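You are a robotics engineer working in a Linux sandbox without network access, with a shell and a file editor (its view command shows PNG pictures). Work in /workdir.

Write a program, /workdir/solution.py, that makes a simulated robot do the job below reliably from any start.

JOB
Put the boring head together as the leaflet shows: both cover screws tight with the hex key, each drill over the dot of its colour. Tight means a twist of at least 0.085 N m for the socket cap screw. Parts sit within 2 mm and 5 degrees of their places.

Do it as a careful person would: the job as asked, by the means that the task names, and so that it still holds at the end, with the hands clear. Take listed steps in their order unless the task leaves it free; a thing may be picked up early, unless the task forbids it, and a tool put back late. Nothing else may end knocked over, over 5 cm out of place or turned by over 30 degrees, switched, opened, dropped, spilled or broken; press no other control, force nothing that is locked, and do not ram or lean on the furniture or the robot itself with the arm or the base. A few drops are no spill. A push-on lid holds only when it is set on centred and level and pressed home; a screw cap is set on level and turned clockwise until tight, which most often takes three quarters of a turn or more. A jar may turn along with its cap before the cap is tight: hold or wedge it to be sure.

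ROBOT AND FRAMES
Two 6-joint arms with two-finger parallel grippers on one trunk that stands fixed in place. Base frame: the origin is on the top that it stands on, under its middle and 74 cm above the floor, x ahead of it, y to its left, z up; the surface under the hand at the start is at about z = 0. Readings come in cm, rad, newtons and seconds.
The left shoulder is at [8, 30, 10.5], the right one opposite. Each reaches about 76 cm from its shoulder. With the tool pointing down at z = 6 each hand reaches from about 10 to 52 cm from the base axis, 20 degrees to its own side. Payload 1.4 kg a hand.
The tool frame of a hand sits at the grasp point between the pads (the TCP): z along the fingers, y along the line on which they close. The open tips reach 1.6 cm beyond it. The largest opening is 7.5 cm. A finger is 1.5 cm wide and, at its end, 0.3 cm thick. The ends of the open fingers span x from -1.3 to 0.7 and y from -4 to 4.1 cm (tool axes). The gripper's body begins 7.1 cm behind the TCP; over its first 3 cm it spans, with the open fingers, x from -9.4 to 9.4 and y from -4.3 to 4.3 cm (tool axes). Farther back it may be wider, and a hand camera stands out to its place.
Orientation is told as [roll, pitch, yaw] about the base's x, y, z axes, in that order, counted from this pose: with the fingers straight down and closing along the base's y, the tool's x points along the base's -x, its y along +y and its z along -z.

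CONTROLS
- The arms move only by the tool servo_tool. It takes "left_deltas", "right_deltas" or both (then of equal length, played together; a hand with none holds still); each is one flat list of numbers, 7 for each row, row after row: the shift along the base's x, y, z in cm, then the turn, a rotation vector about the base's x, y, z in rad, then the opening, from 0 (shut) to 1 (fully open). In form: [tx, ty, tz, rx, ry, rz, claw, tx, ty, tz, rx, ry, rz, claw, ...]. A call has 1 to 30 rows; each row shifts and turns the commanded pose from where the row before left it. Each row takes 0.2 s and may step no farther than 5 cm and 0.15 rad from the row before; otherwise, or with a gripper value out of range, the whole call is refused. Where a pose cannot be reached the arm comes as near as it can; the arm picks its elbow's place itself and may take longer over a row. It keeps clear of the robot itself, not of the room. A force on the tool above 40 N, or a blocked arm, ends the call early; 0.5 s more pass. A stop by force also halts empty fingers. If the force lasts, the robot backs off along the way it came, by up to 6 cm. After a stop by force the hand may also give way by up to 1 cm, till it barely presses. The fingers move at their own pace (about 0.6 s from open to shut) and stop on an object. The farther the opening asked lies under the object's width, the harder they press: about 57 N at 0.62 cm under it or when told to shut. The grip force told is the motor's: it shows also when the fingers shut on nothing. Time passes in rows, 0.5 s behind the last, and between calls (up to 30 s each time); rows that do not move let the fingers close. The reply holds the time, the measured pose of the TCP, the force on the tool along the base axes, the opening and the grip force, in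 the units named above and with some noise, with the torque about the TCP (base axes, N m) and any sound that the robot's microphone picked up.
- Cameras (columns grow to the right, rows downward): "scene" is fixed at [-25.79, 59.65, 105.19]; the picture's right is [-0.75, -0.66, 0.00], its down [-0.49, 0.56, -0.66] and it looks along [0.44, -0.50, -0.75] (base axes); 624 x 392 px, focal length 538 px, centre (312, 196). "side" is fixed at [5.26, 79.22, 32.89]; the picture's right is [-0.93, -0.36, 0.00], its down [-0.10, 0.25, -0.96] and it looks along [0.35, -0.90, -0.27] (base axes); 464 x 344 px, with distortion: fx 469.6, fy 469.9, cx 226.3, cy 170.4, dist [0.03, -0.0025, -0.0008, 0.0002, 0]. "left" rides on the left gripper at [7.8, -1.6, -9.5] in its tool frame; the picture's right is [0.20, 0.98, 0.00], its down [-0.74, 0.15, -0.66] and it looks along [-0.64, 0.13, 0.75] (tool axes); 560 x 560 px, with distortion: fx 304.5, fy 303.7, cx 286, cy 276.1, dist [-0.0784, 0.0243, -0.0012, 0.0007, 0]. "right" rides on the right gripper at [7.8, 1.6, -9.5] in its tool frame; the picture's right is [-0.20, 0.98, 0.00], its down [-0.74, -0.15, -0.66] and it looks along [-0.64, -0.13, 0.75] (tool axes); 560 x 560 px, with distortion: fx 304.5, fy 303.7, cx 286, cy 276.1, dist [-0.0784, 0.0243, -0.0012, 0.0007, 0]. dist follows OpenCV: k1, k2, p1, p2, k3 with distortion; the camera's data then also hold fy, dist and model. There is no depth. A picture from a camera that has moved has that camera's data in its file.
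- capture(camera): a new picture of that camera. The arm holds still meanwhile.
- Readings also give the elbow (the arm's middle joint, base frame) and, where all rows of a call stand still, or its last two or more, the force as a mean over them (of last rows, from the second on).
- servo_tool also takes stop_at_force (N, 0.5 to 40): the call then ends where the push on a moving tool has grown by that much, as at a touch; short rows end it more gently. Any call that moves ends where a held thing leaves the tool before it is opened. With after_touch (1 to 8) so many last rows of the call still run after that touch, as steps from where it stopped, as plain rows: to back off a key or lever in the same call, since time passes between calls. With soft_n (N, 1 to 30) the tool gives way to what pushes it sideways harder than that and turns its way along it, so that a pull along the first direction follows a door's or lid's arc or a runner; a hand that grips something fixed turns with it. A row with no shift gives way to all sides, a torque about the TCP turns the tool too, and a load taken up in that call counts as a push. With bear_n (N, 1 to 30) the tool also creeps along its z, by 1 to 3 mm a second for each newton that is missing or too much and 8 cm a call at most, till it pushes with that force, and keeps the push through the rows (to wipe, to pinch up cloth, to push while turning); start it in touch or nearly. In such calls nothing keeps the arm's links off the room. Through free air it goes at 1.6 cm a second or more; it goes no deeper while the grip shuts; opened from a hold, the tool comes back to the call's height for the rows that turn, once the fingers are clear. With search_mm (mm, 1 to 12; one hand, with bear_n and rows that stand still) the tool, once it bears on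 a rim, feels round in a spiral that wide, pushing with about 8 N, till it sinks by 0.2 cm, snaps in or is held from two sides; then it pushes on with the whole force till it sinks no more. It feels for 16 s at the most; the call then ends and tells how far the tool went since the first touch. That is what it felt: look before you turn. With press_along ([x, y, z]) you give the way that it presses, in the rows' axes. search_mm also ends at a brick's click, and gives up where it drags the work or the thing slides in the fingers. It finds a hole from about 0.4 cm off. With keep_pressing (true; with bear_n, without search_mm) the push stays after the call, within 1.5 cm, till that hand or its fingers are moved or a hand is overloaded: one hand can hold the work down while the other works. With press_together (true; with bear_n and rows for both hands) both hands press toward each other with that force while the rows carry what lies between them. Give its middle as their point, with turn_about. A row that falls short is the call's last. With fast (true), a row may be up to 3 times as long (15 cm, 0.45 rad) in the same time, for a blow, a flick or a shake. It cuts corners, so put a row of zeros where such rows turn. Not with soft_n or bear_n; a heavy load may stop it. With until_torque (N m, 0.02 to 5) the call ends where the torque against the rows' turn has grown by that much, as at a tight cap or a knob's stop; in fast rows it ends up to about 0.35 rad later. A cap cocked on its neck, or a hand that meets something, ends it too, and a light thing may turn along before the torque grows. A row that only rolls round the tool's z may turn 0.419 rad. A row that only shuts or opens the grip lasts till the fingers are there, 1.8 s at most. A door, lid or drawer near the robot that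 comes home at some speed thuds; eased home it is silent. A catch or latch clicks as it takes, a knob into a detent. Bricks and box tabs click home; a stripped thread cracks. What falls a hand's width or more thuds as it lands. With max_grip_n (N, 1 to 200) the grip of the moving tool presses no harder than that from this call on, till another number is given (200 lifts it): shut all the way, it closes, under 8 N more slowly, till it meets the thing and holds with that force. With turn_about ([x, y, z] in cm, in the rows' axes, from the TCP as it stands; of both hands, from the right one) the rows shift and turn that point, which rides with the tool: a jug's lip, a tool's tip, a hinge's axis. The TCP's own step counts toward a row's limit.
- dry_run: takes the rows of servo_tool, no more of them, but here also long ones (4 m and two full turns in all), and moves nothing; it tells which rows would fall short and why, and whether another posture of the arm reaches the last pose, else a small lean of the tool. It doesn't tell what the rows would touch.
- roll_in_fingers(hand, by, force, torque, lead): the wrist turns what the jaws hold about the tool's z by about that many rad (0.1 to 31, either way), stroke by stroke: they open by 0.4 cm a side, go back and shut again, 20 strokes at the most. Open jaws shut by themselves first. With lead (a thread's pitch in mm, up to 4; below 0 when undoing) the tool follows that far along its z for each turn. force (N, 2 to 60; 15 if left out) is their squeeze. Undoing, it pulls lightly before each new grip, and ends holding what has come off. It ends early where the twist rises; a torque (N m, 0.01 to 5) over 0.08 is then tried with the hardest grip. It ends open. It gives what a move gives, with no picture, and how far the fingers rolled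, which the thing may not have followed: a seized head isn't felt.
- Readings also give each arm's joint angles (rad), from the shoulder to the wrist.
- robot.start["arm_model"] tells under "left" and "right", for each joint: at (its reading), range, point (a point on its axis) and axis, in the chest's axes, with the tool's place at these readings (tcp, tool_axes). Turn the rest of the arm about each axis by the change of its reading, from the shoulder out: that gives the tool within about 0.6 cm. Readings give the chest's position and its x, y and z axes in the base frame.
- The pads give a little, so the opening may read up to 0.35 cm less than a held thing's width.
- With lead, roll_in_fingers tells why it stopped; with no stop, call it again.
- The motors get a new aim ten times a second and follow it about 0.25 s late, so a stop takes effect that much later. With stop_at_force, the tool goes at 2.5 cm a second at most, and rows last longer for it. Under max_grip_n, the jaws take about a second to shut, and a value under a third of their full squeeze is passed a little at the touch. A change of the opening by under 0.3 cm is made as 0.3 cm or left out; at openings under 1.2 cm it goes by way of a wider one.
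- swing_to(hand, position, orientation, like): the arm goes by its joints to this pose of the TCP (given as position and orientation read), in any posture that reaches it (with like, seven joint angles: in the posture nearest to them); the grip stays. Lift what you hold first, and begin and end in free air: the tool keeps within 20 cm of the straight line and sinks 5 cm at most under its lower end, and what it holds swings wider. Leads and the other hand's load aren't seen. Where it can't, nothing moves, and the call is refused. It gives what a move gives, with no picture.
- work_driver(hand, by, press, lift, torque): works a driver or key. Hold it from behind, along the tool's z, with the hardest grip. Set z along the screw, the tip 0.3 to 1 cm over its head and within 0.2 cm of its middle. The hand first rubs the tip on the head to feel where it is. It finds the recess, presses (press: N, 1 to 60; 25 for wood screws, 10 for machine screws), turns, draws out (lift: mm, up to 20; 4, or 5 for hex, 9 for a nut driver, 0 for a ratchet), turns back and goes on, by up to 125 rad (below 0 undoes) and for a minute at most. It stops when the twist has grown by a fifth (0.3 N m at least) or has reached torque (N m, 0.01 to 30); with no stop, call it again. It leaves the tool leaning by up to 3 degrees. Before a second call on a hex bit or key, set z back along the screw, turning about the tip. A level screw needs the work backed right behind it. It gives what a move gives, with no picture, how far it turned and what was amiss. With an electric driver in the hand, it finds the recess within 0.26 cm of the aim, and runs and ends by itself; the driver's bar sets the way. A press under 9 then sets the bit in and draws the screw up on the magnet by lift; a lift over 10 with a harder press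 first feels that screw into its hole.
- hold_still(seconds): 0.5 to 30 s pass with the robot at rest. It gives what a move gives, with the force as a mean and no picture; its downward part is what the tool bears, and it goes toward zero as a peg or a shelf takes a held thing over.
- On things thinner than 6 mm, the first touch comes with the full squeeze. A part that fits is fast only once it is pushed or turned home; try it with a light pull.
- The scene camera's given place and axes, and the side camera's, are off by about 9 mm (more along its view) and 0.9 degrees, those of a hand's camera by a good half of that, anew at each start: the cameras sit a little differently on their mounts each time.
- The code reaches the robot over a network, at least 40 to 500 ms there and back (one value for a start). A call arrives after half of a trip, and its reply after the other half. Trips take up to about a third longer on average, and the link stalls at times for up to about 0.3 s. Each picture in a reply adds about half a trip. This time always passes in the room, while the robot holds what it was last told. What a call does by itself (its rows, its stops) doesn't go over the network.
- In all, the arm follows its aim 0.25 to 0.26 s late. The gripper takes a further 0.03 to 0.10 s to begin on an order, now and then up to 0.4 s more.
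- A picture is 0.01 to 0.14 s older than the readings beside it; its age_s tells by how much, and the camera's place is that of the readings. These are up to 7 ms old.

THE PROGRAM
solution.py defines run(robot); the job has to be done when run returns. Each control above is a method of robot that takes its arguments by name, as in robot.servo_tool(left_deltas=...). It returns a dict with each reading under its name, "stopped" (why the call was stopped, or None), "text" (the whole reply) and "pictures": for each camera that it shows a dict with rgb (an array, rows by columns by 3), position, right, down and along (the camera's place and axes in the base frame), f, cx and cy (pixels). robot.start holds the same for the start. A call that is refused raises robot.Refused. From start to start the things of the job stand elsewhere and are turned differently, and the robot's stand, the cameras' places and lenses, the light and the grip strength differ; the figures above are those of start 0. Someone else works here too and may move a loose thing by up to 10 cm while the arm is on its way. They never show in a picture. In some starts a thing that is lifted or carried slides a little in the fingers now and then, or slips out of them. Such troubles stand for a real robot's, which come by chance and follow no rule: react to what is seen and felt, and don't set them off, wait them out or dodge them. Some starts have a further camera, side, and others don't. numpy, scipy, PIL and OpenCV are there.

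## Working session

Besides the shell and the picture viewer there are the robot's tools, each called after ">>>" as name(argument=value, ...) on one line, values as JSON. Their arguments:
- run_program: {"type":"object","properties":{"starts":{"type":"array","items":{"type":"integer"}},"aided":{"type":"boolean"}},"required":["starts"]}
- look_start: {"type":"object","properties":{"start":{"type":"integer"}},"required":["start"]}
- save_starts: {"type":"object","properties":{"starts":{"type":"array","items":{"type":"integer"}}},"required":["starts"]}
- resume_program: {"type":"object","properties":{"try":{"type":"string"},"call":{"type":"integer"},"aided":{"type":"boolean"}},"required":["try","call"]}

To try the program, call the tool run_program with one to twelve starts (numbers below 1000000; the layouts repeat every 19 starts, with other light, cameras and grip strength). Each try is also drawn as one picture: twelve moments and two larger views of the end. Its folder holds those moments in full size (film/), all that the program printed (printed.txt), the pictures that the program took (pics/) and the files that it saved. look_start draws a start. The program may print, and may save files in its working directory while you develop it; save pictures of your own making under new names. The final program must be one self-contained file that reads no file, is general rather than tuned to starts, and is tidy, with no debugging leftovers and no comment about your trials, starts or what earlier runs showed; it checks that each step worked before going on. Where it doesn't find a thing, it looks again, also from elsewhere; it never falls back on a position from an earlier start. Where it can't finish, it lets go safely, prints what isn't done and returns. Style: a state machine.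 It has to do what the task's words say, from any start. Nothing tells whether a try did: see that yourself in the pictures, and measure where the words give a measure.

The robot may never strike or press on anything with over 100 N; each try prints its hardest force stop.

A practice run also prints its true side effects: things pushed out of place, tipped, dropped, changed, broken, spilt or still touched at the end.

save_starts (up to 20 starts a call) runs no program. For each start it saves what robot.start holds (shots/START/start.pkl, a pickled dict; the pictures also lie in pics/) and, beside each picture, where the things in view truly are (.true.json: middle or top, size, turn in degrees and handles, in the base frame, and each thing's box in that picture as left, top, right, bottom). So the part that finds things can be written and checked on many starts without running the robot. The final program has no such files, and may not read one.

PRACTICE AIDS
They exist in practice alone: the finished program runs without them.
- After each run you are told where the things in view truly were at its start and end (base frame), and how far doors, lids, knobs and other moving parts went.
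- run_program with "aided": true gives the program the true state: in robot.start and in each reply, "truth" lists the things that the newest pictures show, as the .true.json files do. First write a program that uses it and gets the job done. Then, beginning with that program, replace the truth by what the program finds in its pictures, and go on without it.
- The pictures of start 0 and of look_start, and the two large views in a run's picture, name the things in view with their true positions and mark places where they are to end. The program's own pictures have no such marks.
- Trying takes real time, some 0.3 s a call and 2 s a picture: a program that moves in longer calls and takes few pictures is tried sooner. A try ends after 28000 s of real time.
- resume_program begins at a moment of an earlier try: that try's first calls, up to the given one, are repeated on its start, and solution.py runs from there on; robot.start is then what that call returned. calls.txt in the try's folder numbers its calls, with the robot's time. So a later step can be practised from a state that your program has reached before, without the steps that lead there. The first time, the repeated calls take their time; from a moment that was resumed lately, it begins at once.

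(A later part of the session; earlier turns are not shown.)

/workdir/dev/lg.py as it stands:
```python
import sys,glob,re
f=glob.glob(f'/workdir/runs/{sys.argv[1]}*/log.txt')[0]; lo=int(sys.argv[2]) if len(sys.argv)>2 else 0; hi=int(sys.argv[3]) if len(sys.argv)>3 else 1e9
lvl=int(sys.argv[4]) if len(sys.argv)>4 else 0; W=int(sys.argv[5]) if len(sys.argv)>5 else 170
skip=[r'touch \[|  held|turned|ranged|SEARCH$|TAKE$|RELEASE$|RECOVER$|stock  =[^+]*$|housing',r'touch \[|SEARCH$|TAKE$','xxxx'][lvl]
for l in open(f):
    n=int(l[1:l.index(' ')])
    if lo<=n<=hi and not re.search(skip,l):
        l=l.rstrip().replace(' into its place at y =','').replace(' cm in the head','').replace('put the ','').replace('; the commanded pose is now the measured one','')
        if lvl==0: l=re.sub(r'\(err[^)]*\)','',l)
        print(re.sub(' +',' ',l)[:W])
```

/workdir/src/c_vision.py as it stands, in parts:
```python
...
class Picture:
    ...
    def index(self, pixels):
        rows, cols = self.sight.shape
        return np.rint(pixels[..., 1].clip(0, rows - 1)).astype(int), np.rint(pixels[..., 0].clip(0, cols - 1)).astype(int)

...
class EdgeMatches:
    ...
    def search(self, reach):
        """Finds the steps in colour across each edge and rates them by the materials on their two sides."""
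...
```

>>> run_program(starts=[60,61,62,70,72,75,76,77,78], aided=true)

```text
start 60: the program ran to its end; ended at 1572 s after 1021 calls; force stops 0; side effects: none; picture: runs/032_start60/film.png
truly, at the start (base frame, cm): geared spindle middle [40.6, 22.2, 3.5], turned -77.0 degrees; red dowel drill middle [34.5, -18.0, 4.1], turned -90.0 degrees; geared spindle middle [44.8, 36.0, 3.5], turned -28.0 degrees; black dowel drill middle [34.5, -22.4, 4.1], turned -90.0 degrees; geared spindle middle [39.9, 29.7, 3.5], turned -78.0 degrees; red dowel drill middle [29.5, -26.8, 4.1], turned -90.0 degrees; geared spindle middle [21.6, 14.2, 3.5], turned 78.0 degrees; black dowel drill middle [29.5, -18.0, 4.1], turned -90.0 degrees; geared spindle middle [18.2, 21.3, 3.5], turned 65.0 degrees; red dowel drill middle [34.5, -26.8, 4.1], turned -90.0 degrees; geared spindle middle [16.6, 32.3, 3.5], turned 171.0 degrees; black dowel drill middle [29.5, -22.4, 4.1], turned -90.0 degrees; gear cover plate middle [43.3, 5.0, 2.2], turned -89.0 degrees; brass index pin middle [17.6, 13.8, 3.4], turned 12.0 degrees; socket cap screw middle [18.6, 1.0, 1.3], turned -141.0 degrees; socket cap screw middle [19.7, 3.8, 1.3], turned 54.0 degrees
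truly, at the end (base frame, cm): geared spindle middle [32.6, 0.2, 4.7], turned -143.0 degrees; red dowel drill middle [32.7, 13.0, 8.2], turned -54.0 degrees; geared spindle middle [32.7, 13.0, 4.7], turned -6.0 degrees; black dowel drill middle [32.6, 3.4, 8.2], turned -59.0 degrees; geared spindle middle [32.7, 6.6, 4.7], turned -163.0 degrees; red dowel drill middle [32.6, 0.2, 8.2], turned -65.0 degrees; geared spindle middle [32.6, -3.0, 4.7], turned 55.0 degrees; black dowel drill middle [32.7, 9.8, 8.2], turned -50.0 degrees; geared spindle middle [32.6, 3.4, 4.7], turned 83.0 degrees; red dowel drill middle [32.7, 6.6, 8.2], turned -59.0 degrees; geared spindle middle [32.7, 9.8, 4.7], turned -178.0 degrees; black dowel drill middle [32.6, -3.0, 8.2], turned -63.0 degrees; gear cover plate middle [32.7, 5.0, 4.5], turned -91.0 degrees; brass index pin middle [32.5, -9.4, 4.8], turned 2.0 degrees; socket cap screw middle [32.8, 16.2, 4.5], turned -59.0 degrees; socket cap screw middle [32.6, -6.2, 4.5], turned 116.0 degrees
Setback: the screw is not as it was.
The boring head is put together.
real 3333s cpu 117s calls 1021 pics 190 mem 336

start 61: the program ran to its end; ended at 1383 s after 824 calls; force stops 0; side effects: none; picture: runs/032_start61/film.png
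truly, at the start (base frame, cm): geared spindle middle [46.0, 6.4, 3.5], turned 138.0 degrees; red dowel drill middle [34.5, -33.0, 4.1], turned -90.0 degrees; geared spindle middle [38.8, 6.1, 3.5], turned -88.0 degrees; black dowel drill middle [34.5, -37.4, 4.1], turned -90.0 degrees; geared spindle middle [44.8, 20.7, 3.5], turned -167.0 degrees; red dowel drill middle [29.5, -41.8, 4.1], turned -90.0 degrees; geared spindle middle [17.5, 3.9, 3.5], turned -92.0 degrees; black dowel drill middle [29.5, -33.0, 4.1], turned -90.0 degrees; geared spindle middle [17.5, -8.0, 3.5], turned -64.0 degrees; red dowel drill middle [34.5, -41.8, 4.1], turned -90.0 degrees; geared spindle middle [26.2, 24.8, 3.5], turned -92.0 degrees; black dowel drill middle [29.5, -37.4, 4.1], turned -90.0 degrees; gear cover plate middle [43.3, -10.0, 2.2], turned -89.0 degrees; brass index pin middle [30.5, -29.2, 3.4], turned -68.0 degrees; socket cap screw middle [23.9, 13.5, 1.3], turned 133.0 degrees; socket cap screw middle [25.7, -4.0, 1.3], turned -70.0 degrees
truly, at the end (base frame, cm): geared spindle middle [32.7, -8.5, 4.7], turned 104.0 degrees; red dowel drill middle [32.8, -2.1, 8.2], turned -39.0 degrees; geared spindle middle [32.6, -14.9, 4.7], turned -74.0 degrees; black dowel drill middle [32.6, -11.7, 8.2], turned -45.0 degrees; geared spindle middle [32.7, -5.3, 4.7], turned 133.0 degrees; red dowel drill middle [32.6, -14.8, 8.2], turned -28.0 degrees; geared spindle middle [32.6, -11.7, 4.7], turned -124.0 degrees; black dowel drill middle [32.7, -5.2, 8.2], turned -27.0 degrees; geared spindle middle [32.6, -18.1, 4.7], turned -98.0 degrees; red dowel drill middle [32.7, -8.5, 8.2], turned -43.0 degrees; geared spindle middle [32.7, -2.1, 4.7], turned -123.0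 degrees; black dowel drill middle [32.6, -18.1, 8.2], turned -44.0 degrees; gear cover plate middle [32.7, -10.1, 4.5], turned -91.0 degrees; brass index pin middle [32.6, -24.5, 4.8], turned -138.0 degrees; socket cap screw middle [32.8, 1.1, 4.5], turned -103.0 degrees; socket cap screw middle [32.6, -21.3, 4.5], turned -66.0 degrees
Setback: the screw is not as it was.
Setback: the screw is not as it was.
Setback: the key is not as it was.
The boring head is put together.
real 2835s cpu 111s calls 824 pics 173 mem 343

start 62: the program ran to its end; ended at 1363 s after 1093 calls; force stops 0; side effects: none; picture: runs/032_start62/film.png
truly, at the start (base frame, cm): geared spindle middle [44.1, 31.1, 3.5], turned -156.0 degrees; red dowel drill middle [39.5, -23.0, 4.1], turned -90.0 degrees; geared spindle middle [51.6, 27.8, 3.5], turned -2.0 degrees; black dowel drill middle [39.5, -27.4, 4.1], turned -90.0 degrees; geared spindle middle [51.7, 19.6, 3.5], turned 179.0 degrees; red dowel drill middle [34.5, -31.8, 4.1], turned -90.0 degrees; geared spindle middle [23.7, 18.2, 3.5], turned 54.0 degrees; black dowel drill middle [34.5, -23.0, 4.1], turned -90.0 degrees; geared spindle middle [27.4, 26.3, 3.5], turned -143.0 degrees; red dowel drill middle [39.5, -31.8, 4.1], turned -90.0 degrees; geared spindle middle [30.3, -12.0, 3.5], turned 171.0 degrees; black dowel drill middle [34.5, -27.4, 4.1], turned -90.0 degrees; gear cover plate middle [48.3, 0.0, 2.2], turned -89.0 degrees; brass index pin middle [31.4, -17.6, 3.4], turned -171.0 degrees; socket cap screw middle [27.4, -1.7, 1.3], turned -145.0 degrees; socket cap screw middle [34.8, -19.0, 1.3], turned -131.0 degrees
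truly, at the end (base frame, cm): geared spindle middle [37.9, 8.1, 4.7], turned 110.0 degrees; red dowel drill middle [37.8, 8.1, 8.2], turned -64.0 degrees; geared spindle middle [37.9, 4.9, 4.7], turned -105.0 degrees; black dowel drill middle [37.9, -1.5, 8.2], turned -47.0 degrees; geared spindle middle [37.9, -1.5, 4.7], turned 106.0 degrees; red dowel drill middle [37.9, -4.7, 8.2], turned -43.0 degrees; geared spindle middle [38.0, -4.7, 4.7], turned 53.0 degrees; black dowel drill middle [37.9, 4.9, 8.2], turned -63.0 degrees; geared spindle middle [37.9, 1.7, 4.7], turned 116.0 degrees; red dowel drill middle [37.9, 1.7, 8.2], turned -51.0 degrees; geared spindle middle [37.9, -7.9, 4.7], turned 170.0 degrees; black dowel drill middle [37.9, -7.9, 8.2], turned -70.0 degrees; gear cover plate middle [37.9, 0.1, 4.5], turned -90.0 degrees; brass index pin middle [38.0, -14.3, 4.8], turned 111.0 degrees; socket cap screw middle [38.0, -11.1, 4.5], turned -7.0 degrees; yellow t-handle hex key middle [48.0, -27.1, 5.6], turned -89.0 degrees
Setback: the screw is not as it was.
The boring head is put together.
real 3160s cpu 121s calls 1093 pics 208 mem 351

start 70: the program ran to its end; ended at 2332 s after 1824 calls; force stops 0; side effects: none; picture: runs/032_start70/film.png
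truly, at the start (base frame, cm): geared spindle middle [40.9, 40.4, 3.5], turned 28.0 degrees; red dowel drill middle [34.5, -13.0, 4.1], turned -90.0 degrees; geared spindle middle [40.4, 28.8, 3.5], turned -147.0 degrees; black dowel drill middle [34.5, -17.4, 4.1], turned -90.0 degrees; geared spindle middle [34.5, 28.6, 3.7], turned -90.0 degrees; red dowel drill middle [29.5, -21.8, 4.1], turned -90.0 degrees; geared spindle middle [20.2, 37.0, 3.5], turned 117.0 degrees; black dowel drill middle [29.5, -13.0, 4.1], turned -90.0 degrees; geared spindle middle [22.0, 26.6, 3.5], turned -168.0 degrees; red dowel drill middle [34.5, -21.8, 4.1], turned -90.0 degrees; geared spindle middle [37.2, 53.5, 1.3], turned 22.0 degrees; black dowel drill middle [29.5, -17.4, 4.1], turned -90.0 degrees; gear cover plate middle [43.3, 10.0, 2.2], turned -89.0 degrees; brass index pin middle [46.5, -14.4, 3.4], turned 127.0 degrees; socket cap screw middle [44.4, -10.5, 1.3], turned -37.0 degrees; yellow t-handle hex key middle [43.0, -17.0, 5.6], turned -90.0 degrees
truly, at the end (base frame, cm): geared spindle middle [32.8, 11.8, 4.7], turned -71.0 degrees; red dowel drill middle [32.8, 18.2, 8.2], turned -52.0 degrees; geared spindle middle [32.8, 8.6, 4.7], turned 125.0 degrees; black dowel drill middle [32.9, 8.6, 8.2], turned -61.0 degrees; geared spindle middle [32.9, 2.2, 4.7], turned -125.0 degrees; red dowel drill middle [32.8, 11.8, 8.2], turned -18.0 degrees; geared spindle middle [32.8, 18.2, 4.7], turned -8.0 degrees; black dowel drill middle [32.8, 14.9, 8.2], turned -65.0 degrees; geared spindle middle [32.9, 5.4, 4.7], turned 70.0 degrees; red dowel drill middle [32.9, 5.4, 8.2], turned -55.0 degrees; geared spindle middle [32.8, 14.9, 4.7], turned -173.0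 degrees; black dowel drill middle [32.9, 2.2, 8.2], turned -73.0 degrees; gear cover plate middle [32.9, 10.2, 4.5], turned -89.0 degrees; brass index pin middle [32.9, -4.3, 4.8], turned 165.0 degrees; socket cap screw middle [32.9, -1.0, 4.5], turned 36.0 degrees; yellow t-handle hex key middle [17.5, 23.8, 2.5], turned -1.0 degrees
Setback: the spindle is not as it was.
Setback: the screw is not as it was.
Setback: the right arm is at the end of its reach.
Setback: the key does not drive the screw home.
Not done: put the key back into its block.
real 5319s cpu 231s calls 1824 pics 367 mem 379

start 72: the program ran to its end; ended at 1275 s after 947 calls; force stops 0; side effects: none; picture: runs/032_start72/film.png
truly, at the start (base frame, cm): geared spindle middle [44.3, 42.2, 3.5], turned -51.0 degrees; red dowel drill middle [34.5, -13.0, 4.1], turned -90.0 degrees; geared spindle middle [40.5, 29.7, 3.5], turned 82.0 degrees; black dowel drill middle [34.5, -17.4, 4.1], turned -90.0 degrees; geared spindle middle [44.8, 35.3, 3.5], turned 115.0 degrees; red dowel drill middle [29.5, -21.8, 4.1], turned -90.0 degrees; geared spindle middle [23.7, 19.3, 3.5], turned -98.0 degrees; black dowel drill middle [29.5, -13.0, 4.1], turned -90.0 degrees; geared spindle middle [20.7, 35.8, 3.5], turned 169.0 degrees; red dowel drill middle [34.5, -21.8, 4.1], turned -90.0 degrees; geared spindle middle [17.7, 12.5, 3.5], turned 179.0 degrees; black dowel drill middle [29.5, -17.4, 4.1], turned -90.0 degrees; gear cover plate middle [43.3, 10.0, 2.2], turned -89.0 degrees; brass index pin middle [48.0, -6.0, 3.4], turned 148.0 degrees; socket cap screw middle [15.0, 7.6, 0.4], turned 163.0 degrees; socket cap screw middle [38.3, -4.5, 1.3], turned 95.0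 degrees
truly, at the end (base frame, cm): geared spindle middle [32.6, 14.8, 4.7], turned -160.0 degrees; red dowel drill middle [32.6, 18.0, 8.2], turned -62.0 degrees; geared spindle middle [32.6, 5.2, 4.7], turned -6.0 degrees; black dowel drill middle [32.6, 8.5, 8.2], turned -56.0 degrees; geared spindle middle [32.6, 8.4, 4.7], turned 26.0 degrees; red dowel drill middle [32.6, 5.2, 8.2], turned -59.0 degrees; geared spindle middle [32.6, 2.0, 4.7], turned -77.0 degrees; black dowel drill middle [32.6, 14.8, 8.2], turned -48.0 degrees; geared spindle middle [32.6, 11.6, 4.7], turned 105.0 degrees; red dowel drill middle [32.6, 11.6, 8.2], turned -40.0 degrees; geared spindle middle [32.6, 18.0, 4.7], turned -126.0 degrees; black dowel drill middle [32.6, 2.0, 8.2], turned -72.0 degrees; gear cover plate middle [32.6, 10.1, 4.5], turned -90.0 degrees; brass index pin middle [32.6, -4.4, 4.8], turned 135.0 degrees; socket cap screw middle [32.6, -1.2, 4.5], turned 87.0 degrees; socket cap screw middle [32.6, 21.2, 4.5], turned -150.0 degrees
Setback: the spindle slipped out of the left hand.
The boring head is put together.
real 3015s cpu 140s calls 947 pics 192 mem 362

start 75: the program ran to its end; ended at 1789 s after 1502 calls; force stops 0; side effects: none; picture: runs/032_start75/film.png
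truly, at the start (base frame, cm): geared spindle middle [43.1, 23.7, 3.5], turned 154.0 degrees; red dowel drill middle [34.5, -18.0, 4.1], turned -90.0 degrees; geared spindle middle [46.0, 33.0, 3.5], turned -29.0 degrees; black dowel drill middle [34.5, -22.4, 4.1], turned -90.0 degrees; geared spindle middle [40.2, 30.3, 3.5], turned 92.0 degrees; red dowel drill middle [29.5, -26.8, 4.1], turned -90.0 degrees; geared spindle middle [29.3, 44.2, 2.6], turned 18.0 degrees; black dowel drill middle [29.5, -18.0, 4.1], turned -90.0 degrees; geared spindle middle [20.1, 31.7, 3.5], turned -56.0 degrees; red dowel drill middle [34.5, -26.8, 4.1], turned -90.0 degrees; geared spindle middle [16.8, 12.2, 3.5], turned -112.0 degrees; black dowel drill middle [29.5, -22.4, 4.1], turned -90.0 degrees; gear cover plate middle [43.3, 5.0, 2.2], turned -89.0 degrees; brass index pin middle [20.1, 18.7, 3.4], turned 7.0 degrees; socket cap screw middle [25.3, 11.1, 1.3], turned -171.0 degrees; socket cap screw middle [21.8, 14.1, 1.3], turned 159.0 degrees
truly, at the end (base frame, cm): geared spindle middle [32.9, 0.3, 4.7], turned 72.0 degrees; red dowel drill middle [34.6, -18.0, 4.1], turned -90.0 degrees; geared spindle middle [32.9, 9.9, 4.7], turned -124.0 degrees; black dowel drill middle [34.6, -22.4, 4.1], turned -90.0 degrees; geared spindle middle [32.9, 3.5, 4.7], turned -6.0 degrees; red dowel drill middle [29.6, -26.8, 4.1], turned -90.0 degrees; geared spindle middle [32.9, 13.1, 4.7], turned -100.0 degrees; black dowel drill middle [29.6, -18.0, 4.1], turned -90.0 degrees; geared spindle middle [32.9, 6.7, 4.7], turned -117.0 degrees; red dowel drill middle [34.6, -26.8, 4.1], turned -90.0 degrees; geared spindle middle [32.8, -2.9, 4.7], turned -126.0 degrees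; black dowel drill middle [29.6, -22.4, 4.1], turned -90.0 degrees; gear cover plate middle [32.9, 5.1, 4.5], turned -90.0 degrees; brass index pin middle [20.2, 18.7, 3.4], turned 7.0 degrees; socket cap screw middle [33.0, 16.3, 4.9], turned 161.0 degrees; socket cap screw middle [32.8, -6.1, 4.5], turned -12.0 degrees
Setback: the screw does not go in.
Setback: the key does not drive the screw home.
Setback: the key does not drive the screw home.
Setback: there is no way to grip the key.
Setback: there is no way to grip the key.
Setback: there is no way to grip the key.
Setback: there is no way to grip the key.
Setback: there is no way to grip the key.
Setback: there is no way to grip the key.
Setback: there is no way to grip the key.
Setback: there is no way to grip the key.
Setback: there is no way to grip the key.
Setback: there is no way to grip the key.
Setback: there is no way to grip the key.
Setback: there is no way to grip the key.
Setback: there is no way to grip the key.
Setback: there is no way to grip the key.
Setback: there is no way to grip the key.
Setback: there is no way to grip the key.
Setback: there is no way to grip the key.
Setback: there is no way to grip the key.
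Setback: there is no way to grip the key.
Setback: there is no way to grip the key.
Setback: there is no way to grip the key.
Setback: there is no way to grip the key.
Setback: there is no way to grip the key.
Setback: there is no way to grip the key.
Setback: there is no way to grip the key.
Setback: there is no way to grip the key.
Not done: tighten the screw at y = 11.2 cm in the head.
Not done: put the red drill into its place at y = 8.0 cm in the head.
Not done: put the black drill into its place at y = 4.8 cm in the head.
Not done: put the red drill into its place at y = 1.6 cm in the head.
Not done: put the black drill into its place at y = -1.6 cm in the head.
Not done: put the red drill into its place at y = -4.8 cm in the head.
Not done: put the black drill into its place at y = -8.0 cm in the head.
Not done: put the index pin into its place at y = -14.4 cm in the head.
Not done: put the key back into its block.
real 3903s cpu 129s calls 1502 pics 248 mem 363

start 76: the program ran to its end; ended at 1655 s after 994 calls; force stops 0; side effects: none; picture: runs/032_start76/film.png
truly, at the start (base frame, cm): geared spindle middle [51.9, 11.1, 3.5], turned -155.0 degrees; red dowel drill middle [39.5, -28.0, 4.1], turned -90.0 degrees; geared spindle middle [46.7, 23.7, 3.5], turned -168.0 degrees; black dowel drill middle [39.5, -32.4, 4.1], turned -90.0 degrees; geared spindle middle [47.9, 18.1, 3.5], turned -51.0 degrees; red dowel drill middle [34.5, -36.8, 4.1], turned -90.0 degrees; geared spindle middle [23.7, 18.8, 3.5], turned -110.0 degrees; black dowel drill middle [34.5, -28.0, 4.1], turned -90.0 degrees; geared spindle middle [30.9, 34.1, 2.6], turned 104.0 degrees; red dowel drill middle [39.5, -36.8, 4.1], turned -90.0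 degrees; geared spindle middle [28.8, 4.0, 3.5], turned -7.0 degrees; black dowel drill middle [34.5, -32.4, 4.1], turned -90.0 degrees; gear cover plate middle [48.3, -5.0, 2.2], turned -89.0 degrees; brass index pin middle [51.3, -33.5, 3.4], turned 82.0 degrees; socket cap screw middle [21.0, 2.7, 0.9], turned -176.0 degrees; socket cap screw middle [28.1, -28.8, 1.3], turned -110.0 degrees
truly, at the end (base frame, cm): geared spindle middle [37.6, -9.8, 4.7], turned 171.0 degrees; red dowel drill middle [37.6, 3.0, 8.2], turned -49.0 degrees; geared spindle middle [37.6, -0.2, 4.7], turned 129.0 degrees; black dowel drill middle [37.5, -6.6, 8.2], turned -60.0 degrees; geared spindle middle [37.6, -6.6, 4.7], turned -100.0 degrees; red dowel drill middle [37.5, -9.8, 8.2], turned -44.0 degrees; geared spindle middle [37.6, -3.4, 4.7], turned 164.0 degrees; black dowel drill middle [37.6, -0.2, 8.2], turned -40.0 degrees; geared spindle middle [37.6, 3.0, 4.7], turned 15.0 degrees; red dowel drill middle [37.6, -3.4, 8.2], turned -35.0 degrees; geared spindle middle [37.5, -13.0, 4.7], turned -28.0 degrees; black dowel drill middle [37.5, -13.0, 8.2], turned -48.0 degrees; gear cover plate middle [37.6, -5.0, 4.5], turned -90.0 degrees; brass index pin middle [37.5, -19.4, 4.8], turned 109.0 degrees; socket cap screw middle [37.6, -16.2, 4.5], turned -20.0 degrees; socket cap screw middle [37.6, 6.2, 4.5], turned -170.0 degrees
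Setback: the screw is not as it was.
The boring head is put together.
real 3332s cpu 95s calls 994 pics 193 mem 339

start 77: the program ran to its end; ended at 1220 s after 961 calls; force stops 0; side effects: none; picture: runs/032_start77/film.png
truly, at the start (base frame, cm): geared spindle middle [49.2, 26.2, 3.5], turned 23.0 degrees; red dowel drill middle [39.5, -18.0, 4.1], turned -90.0 degrees; geared spindle middle [49.0, 34.8, 3.5], turned -94.0 degrees; black dowel drill middle [39.5, -22.4, 4.1], turned -90.0 degrees; geared spindle middle [43.6, 32.2, 3.5], turned 45.0 degrees; red dowel drill middle [34.5, -26.8, 4.1], turned -90.0 degrees; geared spindle middle [25.4, 25.1, 3.5], turned -30.0 degrees; black dowel drill middle [34.5, -18.0, 4.1], turned -90.0 degrees; geared spindle middle [41.2, 40.4, 3.5], turned -74.0 degrees; red dowel drill middle [39.5, -26.8, 4.1], turned -90.0 degrees; geared spindle middle [21.7, 1.5, 3.5], turned 57.0 degrees; black dowel drill middle [34.5, -22.4, 4.1], turned -90.0 degrees; gear cover plate middle [48.3, 5.0, 2.2], turned -89.0 degrees; brass index pin middle [51.0, -18.6, 3.4], turned -84.0 degrees; socket cap screw middle [32.9, -12.8, 1.3], turned 125.0 degrees; yellow t-handle hex key middle [48.0, -22.0, 5.6], turned -90.0 degrees
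truly, at the end (base frame, cm): geared spindle middle [37.8, 3.4, 4.7], turned -47.0 degrees; red dowel drill middle [37.8, 13.0, 8.2], turned -68.0 degrees; geared spindle middle [37.8, 9.8, 4.7], turned 168.0 degrees; black dowel drill middle [37.8, 3.4, 8.2], turned -58.0 degrees; geared spindle middle [37.8, 6.6, 4.7], turned -47.0 degrees; red dowel drill middle [37.7, 0.2, 8.2], turned -52.0 degrees; geared spindle middle [37.7, 0.2, 4.7], turned -42.0 degrees; black dowel drill middle [37.9, 9.8, 8.2], turned -53.0 degrees; geared spindle middle [37.9, 13.0, 4.7], turned -174.0 degrees; red dowel drill middle [37.8, 6.6, 8.2], turned -52.0 degrees; geared spindle middle [37.6, -3.0, 4.7], turned 35.0 degrees; black dowel drill middle [37.6, -3.0, 8.2], turned -66.0 degrees; gear cover plate middle [37.7, 5.0, 4.5], turned -91.0 degrees; brass index pin middle [37.6, -9.4, 4.8], turned -60.0 degrees; socket cap screw middle [37.6, -6.2, 4.5], turned -70.0 degrees; socket cap screw middle [37.9, 16.2, 4.5], turned -68.0 degrees
The boring head is put together.
real 2821s cpu 93s calls 961 pics 184 mem 342

start 78: the program ran to its end; ended at 2325 s after 1688 calls; force stops 0; side effects: none; picture: runs/032_start78/film.png
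truly, at the start (base frame, cm): geared spindle middle [45.8, 36.6, 3.5], turned -171.0 degrees; red dowel drill middle [39.5, -18.0, 4.1], turned -90.0 degrees; geared spindle middle [46.4, 20.8, 3.5], turned 102.0 degrees; black dowel drill middle [39.5, -22.4, 4.1], turned -90.0 degrees; geared spindle middle [52.2, 29.6, 3.5], turned 167.0 degrees; red dowel drill middle [34.5, -26.8, 4.1], turned -90.0 degrees; geared spindle middle [38.9, 41.6, 3.5], turned 27.0 degrees; black dowel drill middle [34.5, -18.0, 4.1], turned -90.0 degrees; geared spindle middle [22.1, 2.7, 3.5], turned -29.0 degrees; red dowel drill middle [39.5, -26.8, 4.1], turned -90.0 degrees; geared spindle middle [26.3, 16.2, 3.5], turned -18.0 degrees; black dowel drill middle [34.5, -22.4, 4.1], turned -90.0 degrees; gear cover plate middle [48.3, 5.0, 2.2], turned -89.0 degrees; brass index pin middle [26.4, 20.4, 3.4], turned -5.0 degrees; socket cap screw middle [49.3, -16.3, 1.3], turned -6.0 degrees; socket cap screw middle [24.2, 29.3, 1.3], turned 88.0 degrees
truly, at the end (base frame, cm): geared spindle middle [37.7, 3.4, 4.7], turned 92.0 degrees; red dowel drill middle [39.6, -18.0, 4.1], turned -90.0 degrees; geared spindle middle [37.7, 0.2, 4.7], turned 48.0 degrees; black dowel drill middle [39.6, -22.4, 4.1], turned -90.0 degrees; geared spindle middle [37.7, 9.8, 4.7], turned -162.0 degrees; red dowel drill middle [34.6, -26.8, 4.1], turned -90.0 degrees; geared spindle middle [37.7, 6.6, 4.7], turned 67.0 degrees; black dowel drill middle [34.6, -18.0, 4.1], turned -90.0 degrees; geared spindle middle [37.6, -3.0, 4.7], turned -42.0 degrees; red dowel drill middle [39.6, -26.8, 4.1], turned -90.0 degrees; geared spindle middle [37.7, 13.0, 4.7], turned 84.0 degrees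; black dowel drill middle [34.6, -22.4, 4.1], turned -90.0 degrees; gear cover plate middle [37.7, 5.0, 4.5], turned -90.0 degrees; brass index pin middle [26.5, 20.4, 3.4], turned -5.0 degrees; socket cap screw middle [37.7, 16.2, 4.5], turned -123.0 degrees; yellow t-handle hex key middle [22.7, 27.5, 2.5], turned -1.0 degrees
Setback: the spindle slipped out of the left hand.
Setback: the spindle slipped out of the left hand.
Setback: the spindle is not as it was.
Setback: there is no room for the fingers at the spindle.
Setback: the cover slipped out of the left hand.
Setback: the key does not drive the screw home.
Setback: the key does not drive the screw home.
Not done: tighten the screw at y = 11.2 cm in the head.
Not done: put the red drill into its place at y = 8.0 cm in the head.
Not done: put the black drill into its place at y = 4.8 cm in the head.
Not done: put the red drill into its place at y = 1.6 cm in the head.
Not done: put the black drill into its place at y = -1.6 cm in the head.
Not done: put the red drill into its place at y = -4.8 cm in the head.
Not done: put the black drill into its place at y = -8.0 cm in the head.
Not done: put the index pin into its place at y = -14.4 cm in the head.
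Not done: put the key back into its block.
real 4779s cpu 289s calls 1688 pics 321 mem 372
```

```bash
cd /workdir/dev; cat > kd.py <<'EOF'
import sys,glob,re
# compact view of the driving of screws
f=glob.glob(f'/workdir/runs/{sys.argv[1]}*/log.txt')[0]; lo=int(sys.argv[2]) if len(sys.argv)>2 else 0; hi=int(sys.argv[3]) if len(sys.argv)>3 else 1e9
on=False
for l in open(f):
    n=int(l[1:l.index(' ')])
    if 'APPROACH' in l: on=True
    if not lo<=n<=hi or not on: continue
    if 'PLAN' in l: on=False
    l=re.sub(' +',' ',l.rstrip()).replace('[ ','[')
    m=re.match(r'(#\d+) (p\d+) \d+s turned (\w)\w+ (\[.*?\]) (t\S+) h\S+ top (\S+) c(\[.*?\]) spin (\S+) F\[(.*?)\] T\[(.*?)\]',l)
    if m: print(m[1],m[2],m[3],m[4],m[5],'top',m[6],'c',m[7],'sp',m[8],'Fz',m[9].split()[-1],'Tz',m[10].split()[-1])
    elif 'held' in l and 'PLAN' not in l:
        v=re.search(r'n\d+ slid s\S+ \[(.*?)\] \[(.*?)\]',l)
        if max(abs(float(x)) for x in v[1].split())>0.04 or max(abs(float(x)) for x in v[2].split())>0.5: print(l[:130])
    elif 'touch [' not in l and 'no kit fit' not in l: print(l[:150])
EOF
python kd.py 032_start70 | head -120
```

```text
#409 p103 518s APPROACH
#409 p103 518s TROUBLE approach the right arm is at the end of its reach
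#409 p103 518s RECOVER
#411 p104 519s PLAN tighten the screw at y = -11.2 cm in the head | held key r g8.2 lean1 c1.2 @[-10.00 1.00 1.20] t0.0 h0 > l g8.2 lean-11 c0.1 @[0.2
#446 p111 563s APPROACH
#458 p114 576s ranged [-0. 0.07 0.14] [-0.2 -0. 0.3] s0.83 (no truth)
#470 p115 F [0.31 -11.02 5.51] t0.6 top 5.85 c [0.26 -11.1 ] sp -1.05 Fz 10.8 Tz 0.04
#471 p115 F [0.25 -11.13 5.57] t1.1 top 5.85 c [0.32 -11.14] sp 0.00 Fz 6.1 Tz -0.07
#477 p116 F [0.33 -11.02 5.52] t0.5 top 5.94 c [0.32 -11.14] sp -1.05 Fz 1.3 Tz 0.08
#478 p116 F [0.22 -11.23 5.53] t1.1 top 5.94 c [0.32 -11.15] sp 0.00 Fz 1.1 Tz -0.01
#486 p117 F [0.32 -11.05 5.50] t0.2 top 5.90 c [0.32 -11.15] sp -1.05 Fz 8.3 Tz 0.08
#487 p117 F [0.23 -11.17 5.56] t1.0 top 5.90 c [0.3 -11.16] sp 0.00 Fz 0.9 Tz -0.06
#493 p118 F [0.29 -11.06 5.52] t0.2 top 5.93 c [0.3 -11.16] sp -1.05 Fz 5.2 Tz 0.07
#494 p118 F [0.28 -11.23 5.62] t1.3 top 5.93 c [0.31 -11.17] sp 0.00 Fz 9. Tz -0.06
#502 p119 F [0.31 -11.04 5.51] t0.3 top 5.99 c [0.31 -11.17] sp -1.05 Fz 7.4 Tz 0.09
#503 p119 F [0.23 -11.21 5.61] t1.0 top 5.99 c [0.31 -11.18] sp 0.00 Fz 2.7 Tz -0.01
#511 p120 F [0.30 -11.08 5.50] t0.2 top 5.98 c [0.31 -11.18] sp -1.05 Fz 5. Tz 0.08
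#512 p120 F [0.20 -11.23 5.52] t1.0 top 5.98 c [0.31 -11.2 ] sp 0.00 Fz 0.8 Tz -0.04
#517 p121 F [0.27 -11.05 5.46] t0.3 top 5.89 c [0.31 -11.2 ] sp -1.05 Fz 1.2 Tz 0.06
#518 p121 F [0.26 -11.26 5.49] t1.1 top 5.89 c [0.28 -11.22] sp 0.00 Fz 2.3 Tz -0.05
#526 p122 F [0.23 -11.08 5.46] t0.1 top 5.86 c [0.28 -11.22] sp -1.05 Fz 9.7 Tz 0.03
#527 p122 F [0.17 -11.23 5.50] t1.0 top 5.86 c [0.27 -11.26] sp 0.00 Fz 9.3 Tz -0.05
#533 p123 F [0.34 -11.03 5.49] t0.1 top 5.87 c [0.27 -11.26] sp -1.05 Fz 8.3 Tz 0.04
#534 p123 F [0.20 -11.24 5.54] t0.9 top 5.87 c [0.27 -11.32] sp 0.00 Fz 8.5 Tz -0.05
#540 p124 F [0.31 -11.02 5.48] t0.2 top 5.91 c [0.27 -11.32] sp -1.05 Fz 7.5 Tz 0.09
#541 p124 F [0.18 -11.27 5.50] t0.9 top 5.91 c [0.26 -11.3 ] sp 0.00 Fz 1.5 Tz -0.04
#549 p125 F [0.31 -11.01 5.43] t0.3 top 5.87 c [0.26 -11.3 ] sp -1.05 Fz 7.7 Tz 0.08
#550 p125 F [0.21 -11.20 5.48] t0.5 top 5.87 c [0.24 -11.25] sp 0.00 Fz 7.1 Tz -0.06
#558 p126 F [0.27 -11.05 5.43] t0.2 top 5.85 c [0.24 -11.25] sp -1.05 Fz 10.4 Tz 0.08
#559 p126 F [0.21 -11.23 5.47] t0.4 top 5.85 c [0.22 -11.24] sp 0.00 Fz 0.3 Tz -0.08
#564 p127 F [0.30 -11.03 5.42] t0.2 top 5.84 c [0.22 -11.24] sp -1.05 Fz 9.1 Tz 0.07
#565 p127 F [0.16 -11.31 5.46] t1.0 top 5.84 c [0.23 -11.25] sp 0.00 Fz 1.1 Tz -0.07
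#573 p128 F [0.30 -11.03 5.40] t0.3 top 5.83 c [0.23 -11.25] sp -1.05 Fz 9.9 Tz 0.1
#574 p128 F [0.20 -11.21 5.45] t0.5 top 5.83 c [0.22 -11.23] sp 0.00 Fz 2.1 Tz -0.07
#580 p129 F [0.27 -11.03 5.40] t0.2 top 5.82 c [0.22 -11.23] sp -1.05 Fz 9.7 Tz 0.08
#581 p129 F [0.20 -11.24 5.46] t0.4 top 5.82 c [0.21 -11.23] sp 0.00 Fz 5.5 Tz -0.07
#589 p130 F [0.28 -11.03 5.40] t0.4 top 5.83 c [0.21 -11.23] sp -1.05 Fz 9.8 Tz 0.09
#590 p130 F [0.23 -11.26 5.43] t1.0 top 5.83 c [0.21 -11.24] sp 0.00 Fz 0.8 Tz -0.05
#596 p131 F [0.30 -11.01 5.39] t0.1 top 5.80 c [0.21 -11.24] sp -1.05 Fz 10.2 Tz 0.08
#597 p131 F [0.16 -11.27 5.39] t0.3 top 5.80 c [0.23 -11.23] sp 0.00 Fz 0.9 Tz -0.06
#605 p132 F [0.29 -11.02 5.35] t0.5 top 5.76 c [0.23 -11.23] sp -1.05 Fz 10.9 Tz 0.05
#606 p132 F [0.22 -11.24 5.41] t0.6 top 5.76 c [0.22 -11.25] sp 0.00 Fz 2.6 Tz -0.09
#613 p133 F [0.30 -11.02 5.38] t0.3 top 5.78 c [0.22 -11.25] sp -1.05 Fz 9.8 Tz 0.06
#614 p133 F [0.19 -11.26 5.40] t0.4 top 5.78 c [0.23 -11.24] sp 0.00 Fz -0.1 Tz -0.04
#621 p134 F [0.33 -11.01 5.34] t0.2 top 5.77 c [0.23 -11.24] sp -1.05 Fz 11.4 Tz 0.1
#622 p134 F [0.22 -11.30 5.39] t0.6 top 5.77 c [0.24 -11.26] sp 0.00 Fz 4.7 Tz -0.08
#629 p135 F [0.27 -11.06 5.34] t0.3 top 5.76 c [0.24 -11.26] sp -1.05 Fz 9.5 Tz 0.09
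#630 p135 F [0.25 -11.24 5.39] t0.7 top 5.76 c [0.23 -11.24] sp 0.00 Fz 1.9 Tz -0.05
#638 p136 F [0.32 -11.01 5.35] t0.6 top 5.76 c [0.23 -11.24] sp -1.05 Fz 10. Tz 0.06
#639 p136 F [0.21 -11.23 5.37] t0.6 top 5.76 c [0.23 -11.26] sp 0.00 Fz 1.7 Tz -0.05
#647 p137 F [0.31 -11.01 5.36] t0.2 top 5.74 c [0.23 -11.26] sp -1.05 Fz 11.7 Tz 0.01
#648 p137 F [0.21 -11.30 5.37] t0.6 top 5.74 c [0.23 -11.27] sp 0.00 Fz 8.3 Tz -0.02
#656 p138 F [0.22 -10.89 5.64] t0.5 top 5.74 c [0.23 -11.27] sp -1.05 Fz 16.2 Tz 0.05
#664 p139 F [0.31 -11.01 5.32] t0.8 top 5.74 c [0.23 -11.27] sp -1.05 Fz 11.7 Tz 0.09
#665 p139 F [0.23 -11.28 5.37] t0.9 top 5.74 c [0.23 -11.27] sp 0.00 Fz 5. Tz -0.08
#673 p140 F [0.32 -11.01 5.33] t0.3 top 5.74 c [0.23 -11.27] sp -1.05 Fz 9.1 Tz 0.07
#674 p140 F [0.23 -11.31 5.44] t0.7 top 5.74 c [0.25 -11.27] sp 0.00 Fz 2.8 Tz -0.05
#682 p141 F [0.25 -11.07 5.36] t0.4 top 5.81 c [0.25 -11.27] sp -1.05 Fz 10. Tz 0.03
#683 p141 F [0.21 -11.33 5.41] t0.4 top 5.81 c [0.24 -11.28] sp 0.00 Fz -0.9 Tz -0.06
#691 p142 F [0.33 -11.07 5.36] t0.1 top 5.78 c [0.24 -11.28] sp -1.05 Fz 10.4 Tz 0.08
#692 p142 F [0.18 -11.33 5.38] t0.5 top 5.78 c [0.26 -11.28] sp 0.00 Fz 3. Tz -0.06
#700 p143 F [0.33 -11.01 5.32] t0.9 top 5.75 c [0.26 -11.28] sp -1.05 Fz 4.9 Tz 0.
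#701 p143 F [0.21 -11.27 5.40] t0.7 top 5.75 c [0.26 -11.28] sp 0.00 Fz 4.3 Tz -0.08
#709 p144 F [0.32 -11.01 5.34] t0.5 top 5.77 c [0.26 -11.28] sp -1.05 Fz 3.6 Tz 0.06
#710 p144 F [0.23 -11.26 5.42] t0.7 top 5.77 c [0.26 -11.26] sp 0.00 Fz -1.1 Tz -0.09
#718 p145 F [0.34 -11.01 5.35] t0.3 top 5.79 c [0.26 -11.26] sp -1.05 Fz 9.3 Tz 0.06
#719 p145 F [0.22 -11.30 5.37] t0.6 top 5.79 c [0.25 -11.27] sp 0.00 Fz 2.1 Tz -0.09
#726 p146 F [0.29 -11.00 5.36] t0.0 top 5.74 c [0.25 -11.27] sp -1.05 Fz 9.9 Tz 0.02
#727 p146 F [0.18 -11.29 5.38] t0.6 top 5.74 c [0.24 -11.27] sp 0.00 Fz 0.9 Tz -0.09
#729 p146 928s TROUBLE stroke the key does not drive the screw home
#729 p146 928s RECOVER
#732 p147 930s PLAN tighten the screw at y = -11.2 cm in the head | held key l g8.2 lean1 c0.3 @[-10.00 1.00 1.20] t0.0 h0 > l g8.2 lean-11 c0.3 @[0.2
#767 p154 962s APPROACH
#778 p157 974s ranged [0.02 -0.01 0.05] [0.3 -0.2 -0.3] s0.78 (no truth)
#790 p158 F [0.25 -10.97 5.75] t0.4 top 5.81 c [0.26 -11.1 ] sp 1.31 Fz 12.5 Tz 0.11
#798 p159 F [0.21 -11.00 5.75] t0.7 top 5.81 c [0.26 -11.1 ] sp 1.31 Fz 16.8 Tz 0.12
#805 p160 F [0.34 -11.00 5.73] t0.9 top 5.81 c [0.26 -11.1 ] sp 1.31 Fz 14.5 Tz 0.07
#817 p163 1018s ranged [0.01 -0.01 0.05] [0.3 -0.2 -0.3] s0.78 (no truth)
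#828 p163 F [0.39 -11.13 5.49] t0.6 top 5.76 c [0.26 -11.1 ] sp 1.31 Fz 9.5 Tz 0.06
#829 p163 F [0.30 -11.08 5.46] t0.5 top 5.76 c [0.36 -10.98] sp -0.79 Fz 3.1 Tz 0.05
#837 p164 F [0.45 -11.08 5.44] t0.6 top 5.83 c [0.36 -10.98] sp 1.31 Fz 3.2 Tz 0.07
#838 p164 F [0.31 -11.14 5.44] t0.7 top 5.83 c [0.37 -10.99] sp -0.79 Fz 3.5 Tz 0.05
#844 p165 F [0.44 -11.06 5.36] t0.3 top 5.81 c [0.37 -10.99] sp 1.31 Fz 2.5 Tz 0.1
#845 p165 F [0.29 -11.17 5.36] t0.9 top 5.81 c [0.37 -10.98] sp -0.79 Fz 2.1 Tz 0.02
#853 p166 F [0.48 -11.02 5.29] t0.4 top 5.73 c [0.37 -10.98] sp 1.31 Fz 8.9 Tz 0.07
#854 p166 F [0.24 -11.17 5.31] t0.7 top 5.73 c [0.37 -10.99] sp -0.79 Fz 7.5 Tz 0.08
#861 p167 F [0.44 -11.08 5.22] t0.8 top 5.68 c [0.37 -10.99] sp 1.31 Fz 9.5 Tz 0.08
#862 p167 F [0.25 -11.17 5.21] t1.0 top 5.68 c [0.4 -10.96] sp -0.79 Fz 4.6 Tz 0.05
#870 p168 F [0.45 -11.08 5.16] t0.6 top 5.58 c [0.4 -10.96] sp 1.31 Fz 9.2 Tz 0.07
#871 p168 F [0.25 -11.15 5.16] t1.0 top 5.58 c [0.43 -10.96] sp -0.79 Fz 5.7 Tz 0.08
#879 p169 F [0.51 -11.08 5.11] t0.9 top 5.53 c [0.43 -10.96] sp 1.31 Fz 8.8 Tz 0.07
#880 p169 F [0.26 -11.19 5.11] t1.0 top 5.53 c [0.43 -10.94] sp -0.79 Fz 10.7 Tz 0.03
#888 p170 F [0.54 -11.05 5.02] t0.6 top 5.48 c [0.43 -10.94] sp 1.31 Fz 6.9 Tz 0.08
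#889 p170 F [0.21 -11.20 5.07] t0.9 top 5.48 c [0.44 -10.93] sp -0.79 Fz 4.2 Tz 0.08
#897 p171 F [0.56 -10.96 5.32] t1.0 top 5.48 c [0.44 -10.93] sp 1.31 Fz 10.9 Tz 0.07
#905 p172 F [0.51 -11.07 5.03] t0.7 top 5.48 c [0.44 -10.93] sp 1.31 Fz 6.6 Tz 0.07
#906 p172 F [0.20 -11.20 5.01] t0.9 top 5.48 c [0.44 -10.93] sp -0.79 Fz 1.9 Tz 0.04
#914 p173 F [0.60 -11.00 4.94] t0.8 top 5.48 c [0.44 -10.93] sp 1.31 Fz 6.6 Tz 0.07
#915 p173 1193s !! servo_tool stopped in row 9 (left hand): the torque grew by the amount asked; the commanded pose is now the measured one []
#915 p173 T [0.36 -11.27 5.02] t0.9 top 5.48 c [0.42 -10.95] sp 0.18 Fz 4.3 Tz 0.02
#915 p173 1193s PULL_TIGHT
#917 p173 F [0.40 -11.20 4.93] t0.9 top 5.39 c [0.42 -10.95] sp 0.10 Fz 3.7 Tz 0.28
#918 p173 F [0.37 -11.23 4.94] t0.9 top 5.39 c [0.42 -10.95] sp 0.02 Fz 4.5 Tz 0.3
#919 p173 F [0.35 -11.25 4.94] t0.9 top 5.39 c [0.42 -10.95] sp -0.06 Fz 2.3 Tz 0.38
#920 p173 F [0.34 -11.26 4.91] t0.8 top 5.39 c [0.42 -10.95] sp -0.14 Fz 4.6 Tz 0.41
#921 p173 F [0.37 -11.26 4.98] t0.9 top 5.39 c [0.42 -10.95] sp -0.04 Fz -1.8 Tz -0.08
#924 p174 1199s PLAN tighten the screw at y = 11.2 cm in the head | held key l g8.2 lean-12 c0.0 @[0.05 11.30 4.00] t0.0 h0
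#924 p174 1199s APPROACH
#936 p177 1214s ranged [-0.02 -0.12 0.14] [0.2 -0. 0.3] s0.81 (no truth)
#948 p178 F [0.21 11.33 5.53] t0.6 top 5.84 c [0.05 11.3 ] sp 1.83 Fz 14.6 Tz 0.09
#949 p178 F [0.11 11.25 5.52] t0.4 top 5.84 c [0.07 11.39] sp -0.26 Fz 16.6 Tz 0.07
#957 p179 F [0.25 11.39 5.50] t0.6 top 5.89 c [0.07 11.39] sp 1.83 Fz 10.4 Tz 0.08
#958 p179 F [0.09 11.13 5.49] t1.0 top 5.89 c [0.08 11.4 ] sp -0.26 Fz 11.6 Tz 0.08
#964 p180 F [0.24 11.41 5.44] t0.5 top 5.86 c [0.08 11.4 ] sp 1.83 Fz 11. Tz 0.08
#965 p180 F [0.14 11.23 5.44] t0.5 top 5.86 c [0.09 11.41] sp -0.26 Fz 7.9 Tz 0.03
#972 p181 F [0.24 11.39 5.38] t0.5 top 5.81 c [0.09 11.41] sp 1.83 Fz 11. Tz 0.09
#973 p181 F [0.13 11.19 5.39] t0.5 top 5.81 c [0.1 11.4] sp -0.26 Fz 10.9 Tz 0.07
#981 p182 F [0.24 11.35 5.32] t0.4 top 5.76 c [0.1 11.4] sp 1.83 Fz 7. Tz 0.09
#982 p182 F [0.13 11.20 5.34] t0.9 top 5.76 c [0.11 11.45] sp -0.26 Fz 4.6 Tz 0.02
#988 p183 F [0.29 11.44 5.25] t0.4 top 5.71 c [0.11 11.45] sp 1.83 Fz 8. Tz 0.09
```

```bash
cd /workdir/dev; python lg.py 032_start70 395 446 1 230 2>/dev/null; echo; python lg.py 032_start70 1020 1300 0 200 2>/dev/null | head -40
```

```text
#395 p99 498s stock =screw[ 0. 11.3 5.1]t0*(FALSE?)
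#395 p99 498s TROUBLE take the screw is not as it was
#395 p99 498s RECOVER
#397 p100 500s PLAN tighten the screw at y = -11.2 | key[ 10.5 -27. 5.6]t0 r g8.2 lean-11 c2.4 @[0.26 -11.10 4.00] t0.0 h0
#409 p103 518s held True firm s0.22 n155 slid s0.71 [ 0.33 -0.02 1.06] [ -2.4 -12. -0.6] [10.24 -25.26 5.89] t13.0 h-81 (no truth)
#409 p103 518s APPROACH
#409 p103 518s TROUBLE approach the right arm is at the end of its reach
#409 p103 518s RECOVER
#411 p104 519s PLAN tighten the screw at y = -11.2 | held key r g8.2 lean1 c1.2 @[-10.00 1.00 1.20] t0.0 h0 > l g8.2 lean-11 c0.1 @[0.26 -11.10 4.00] t0.0 h0
#413 p105 524s held True firm s0.74 n133 slid s0.74 [-0. 0.01 -0. ] [0.2 0.3 0.1] [-10.16 1.07 6.91] t2.4 h-105 (no truth)
#415 p106 525s held True firm s0.70 n134 slid s0.71 [ 0. -0. -0.] [-0.1 0.1 0. ] [-10.06 0.89 4.34] t0.6 h137 (no truth)
#423 p107 532s look right no kit fit s0.77 n146
#423 p107 532s held True firm s0.71 n122 slid s0.74 [0. 0. 0.] [ 0. 0. -0.1] [-9.70 1.84 1.81] t0.2 h142 (no truth)
#423 p107 532s ranged [ 0.11 -0.03 0.19] [ 0.1 0. -0.6] s0.70 (no truth)
#430 p107 539s RELEASE
#433 p108 541s PLAN tighten the screw at y = -11.2 | key[-11. 0.7 5.6]t14 l g8.2 lean-11 c0.5 @[0.26 -11.10 4.00] t0.0 h0
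#446 p111 563s held True firm s0.29 n149 slid s0.78 [ 0.32 -0.01 0.7 ] [ 0.4 -11.6 0.1] [-8.20 1.00 6.54] t26.3 h-173 (no truth)
#446 p111 563s APPROACH

#1039 p189 1406s !! servo_tool stopped in row 6 (left hand): the torque grew by the amount asked []
#1047 p190 1415s !! servo_tool stopped in row 7 (left hand): the torque grew by the amount asked []
#1069 p194 1437s look left no kit fit s0.83 n71
#1078 p194 1448s !! servo_tool stopped in row 7 (left hand): the torque grew by the amount asked []
#1091 p197 1459s look left no kit fit s0.85 n55
#1115 p200 1482s look left no kit fit s0.82 n34
#1125 p200 1494s !! servo_tool stopped in row 8 (left hand): the torque grew by the amount asked []
#1132 p201 1502s !! servo_tool stopped in row 8 (left hand): the torque grew by the amount asked []
#1145 p204 1513s look left no kit fit s0.84 n19
#1156 p204 1523s !! servo_tool stopped in row 2 (left hand): the torque grew by the amount asked []
#1172 p206 1540s !! servo_tool stopped in row 2 (left hand): the torque grew by the amount asked []
#1178 p207 1545s !! servo_tool stopped in row 3 (left hand): the torque grew by the amount asked []
#1192 p210 1555s look left no kit fit s0.84 n17
#1210 p211 1575s !! servo_tool stopped in row 4 (left hand): the torque grew by the amount asked []
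#1236 p216 1601s look left no kit fit s0.85 n16
#1247 p216 1612s !! servo_tool stopped in row 5 (left hand): the torque grew by the amount asked []
#1247 p216 1612s PULL_TIGHT
#1254 p217 1617s DUMP
#1300 p224 1673s PLAN red drill 8.0 | red drill[ 2. -23.1 4. ]t0 l g4.4 lean-22 c0.3 @[0.21 8.13 5.30] t0.0 h0
```

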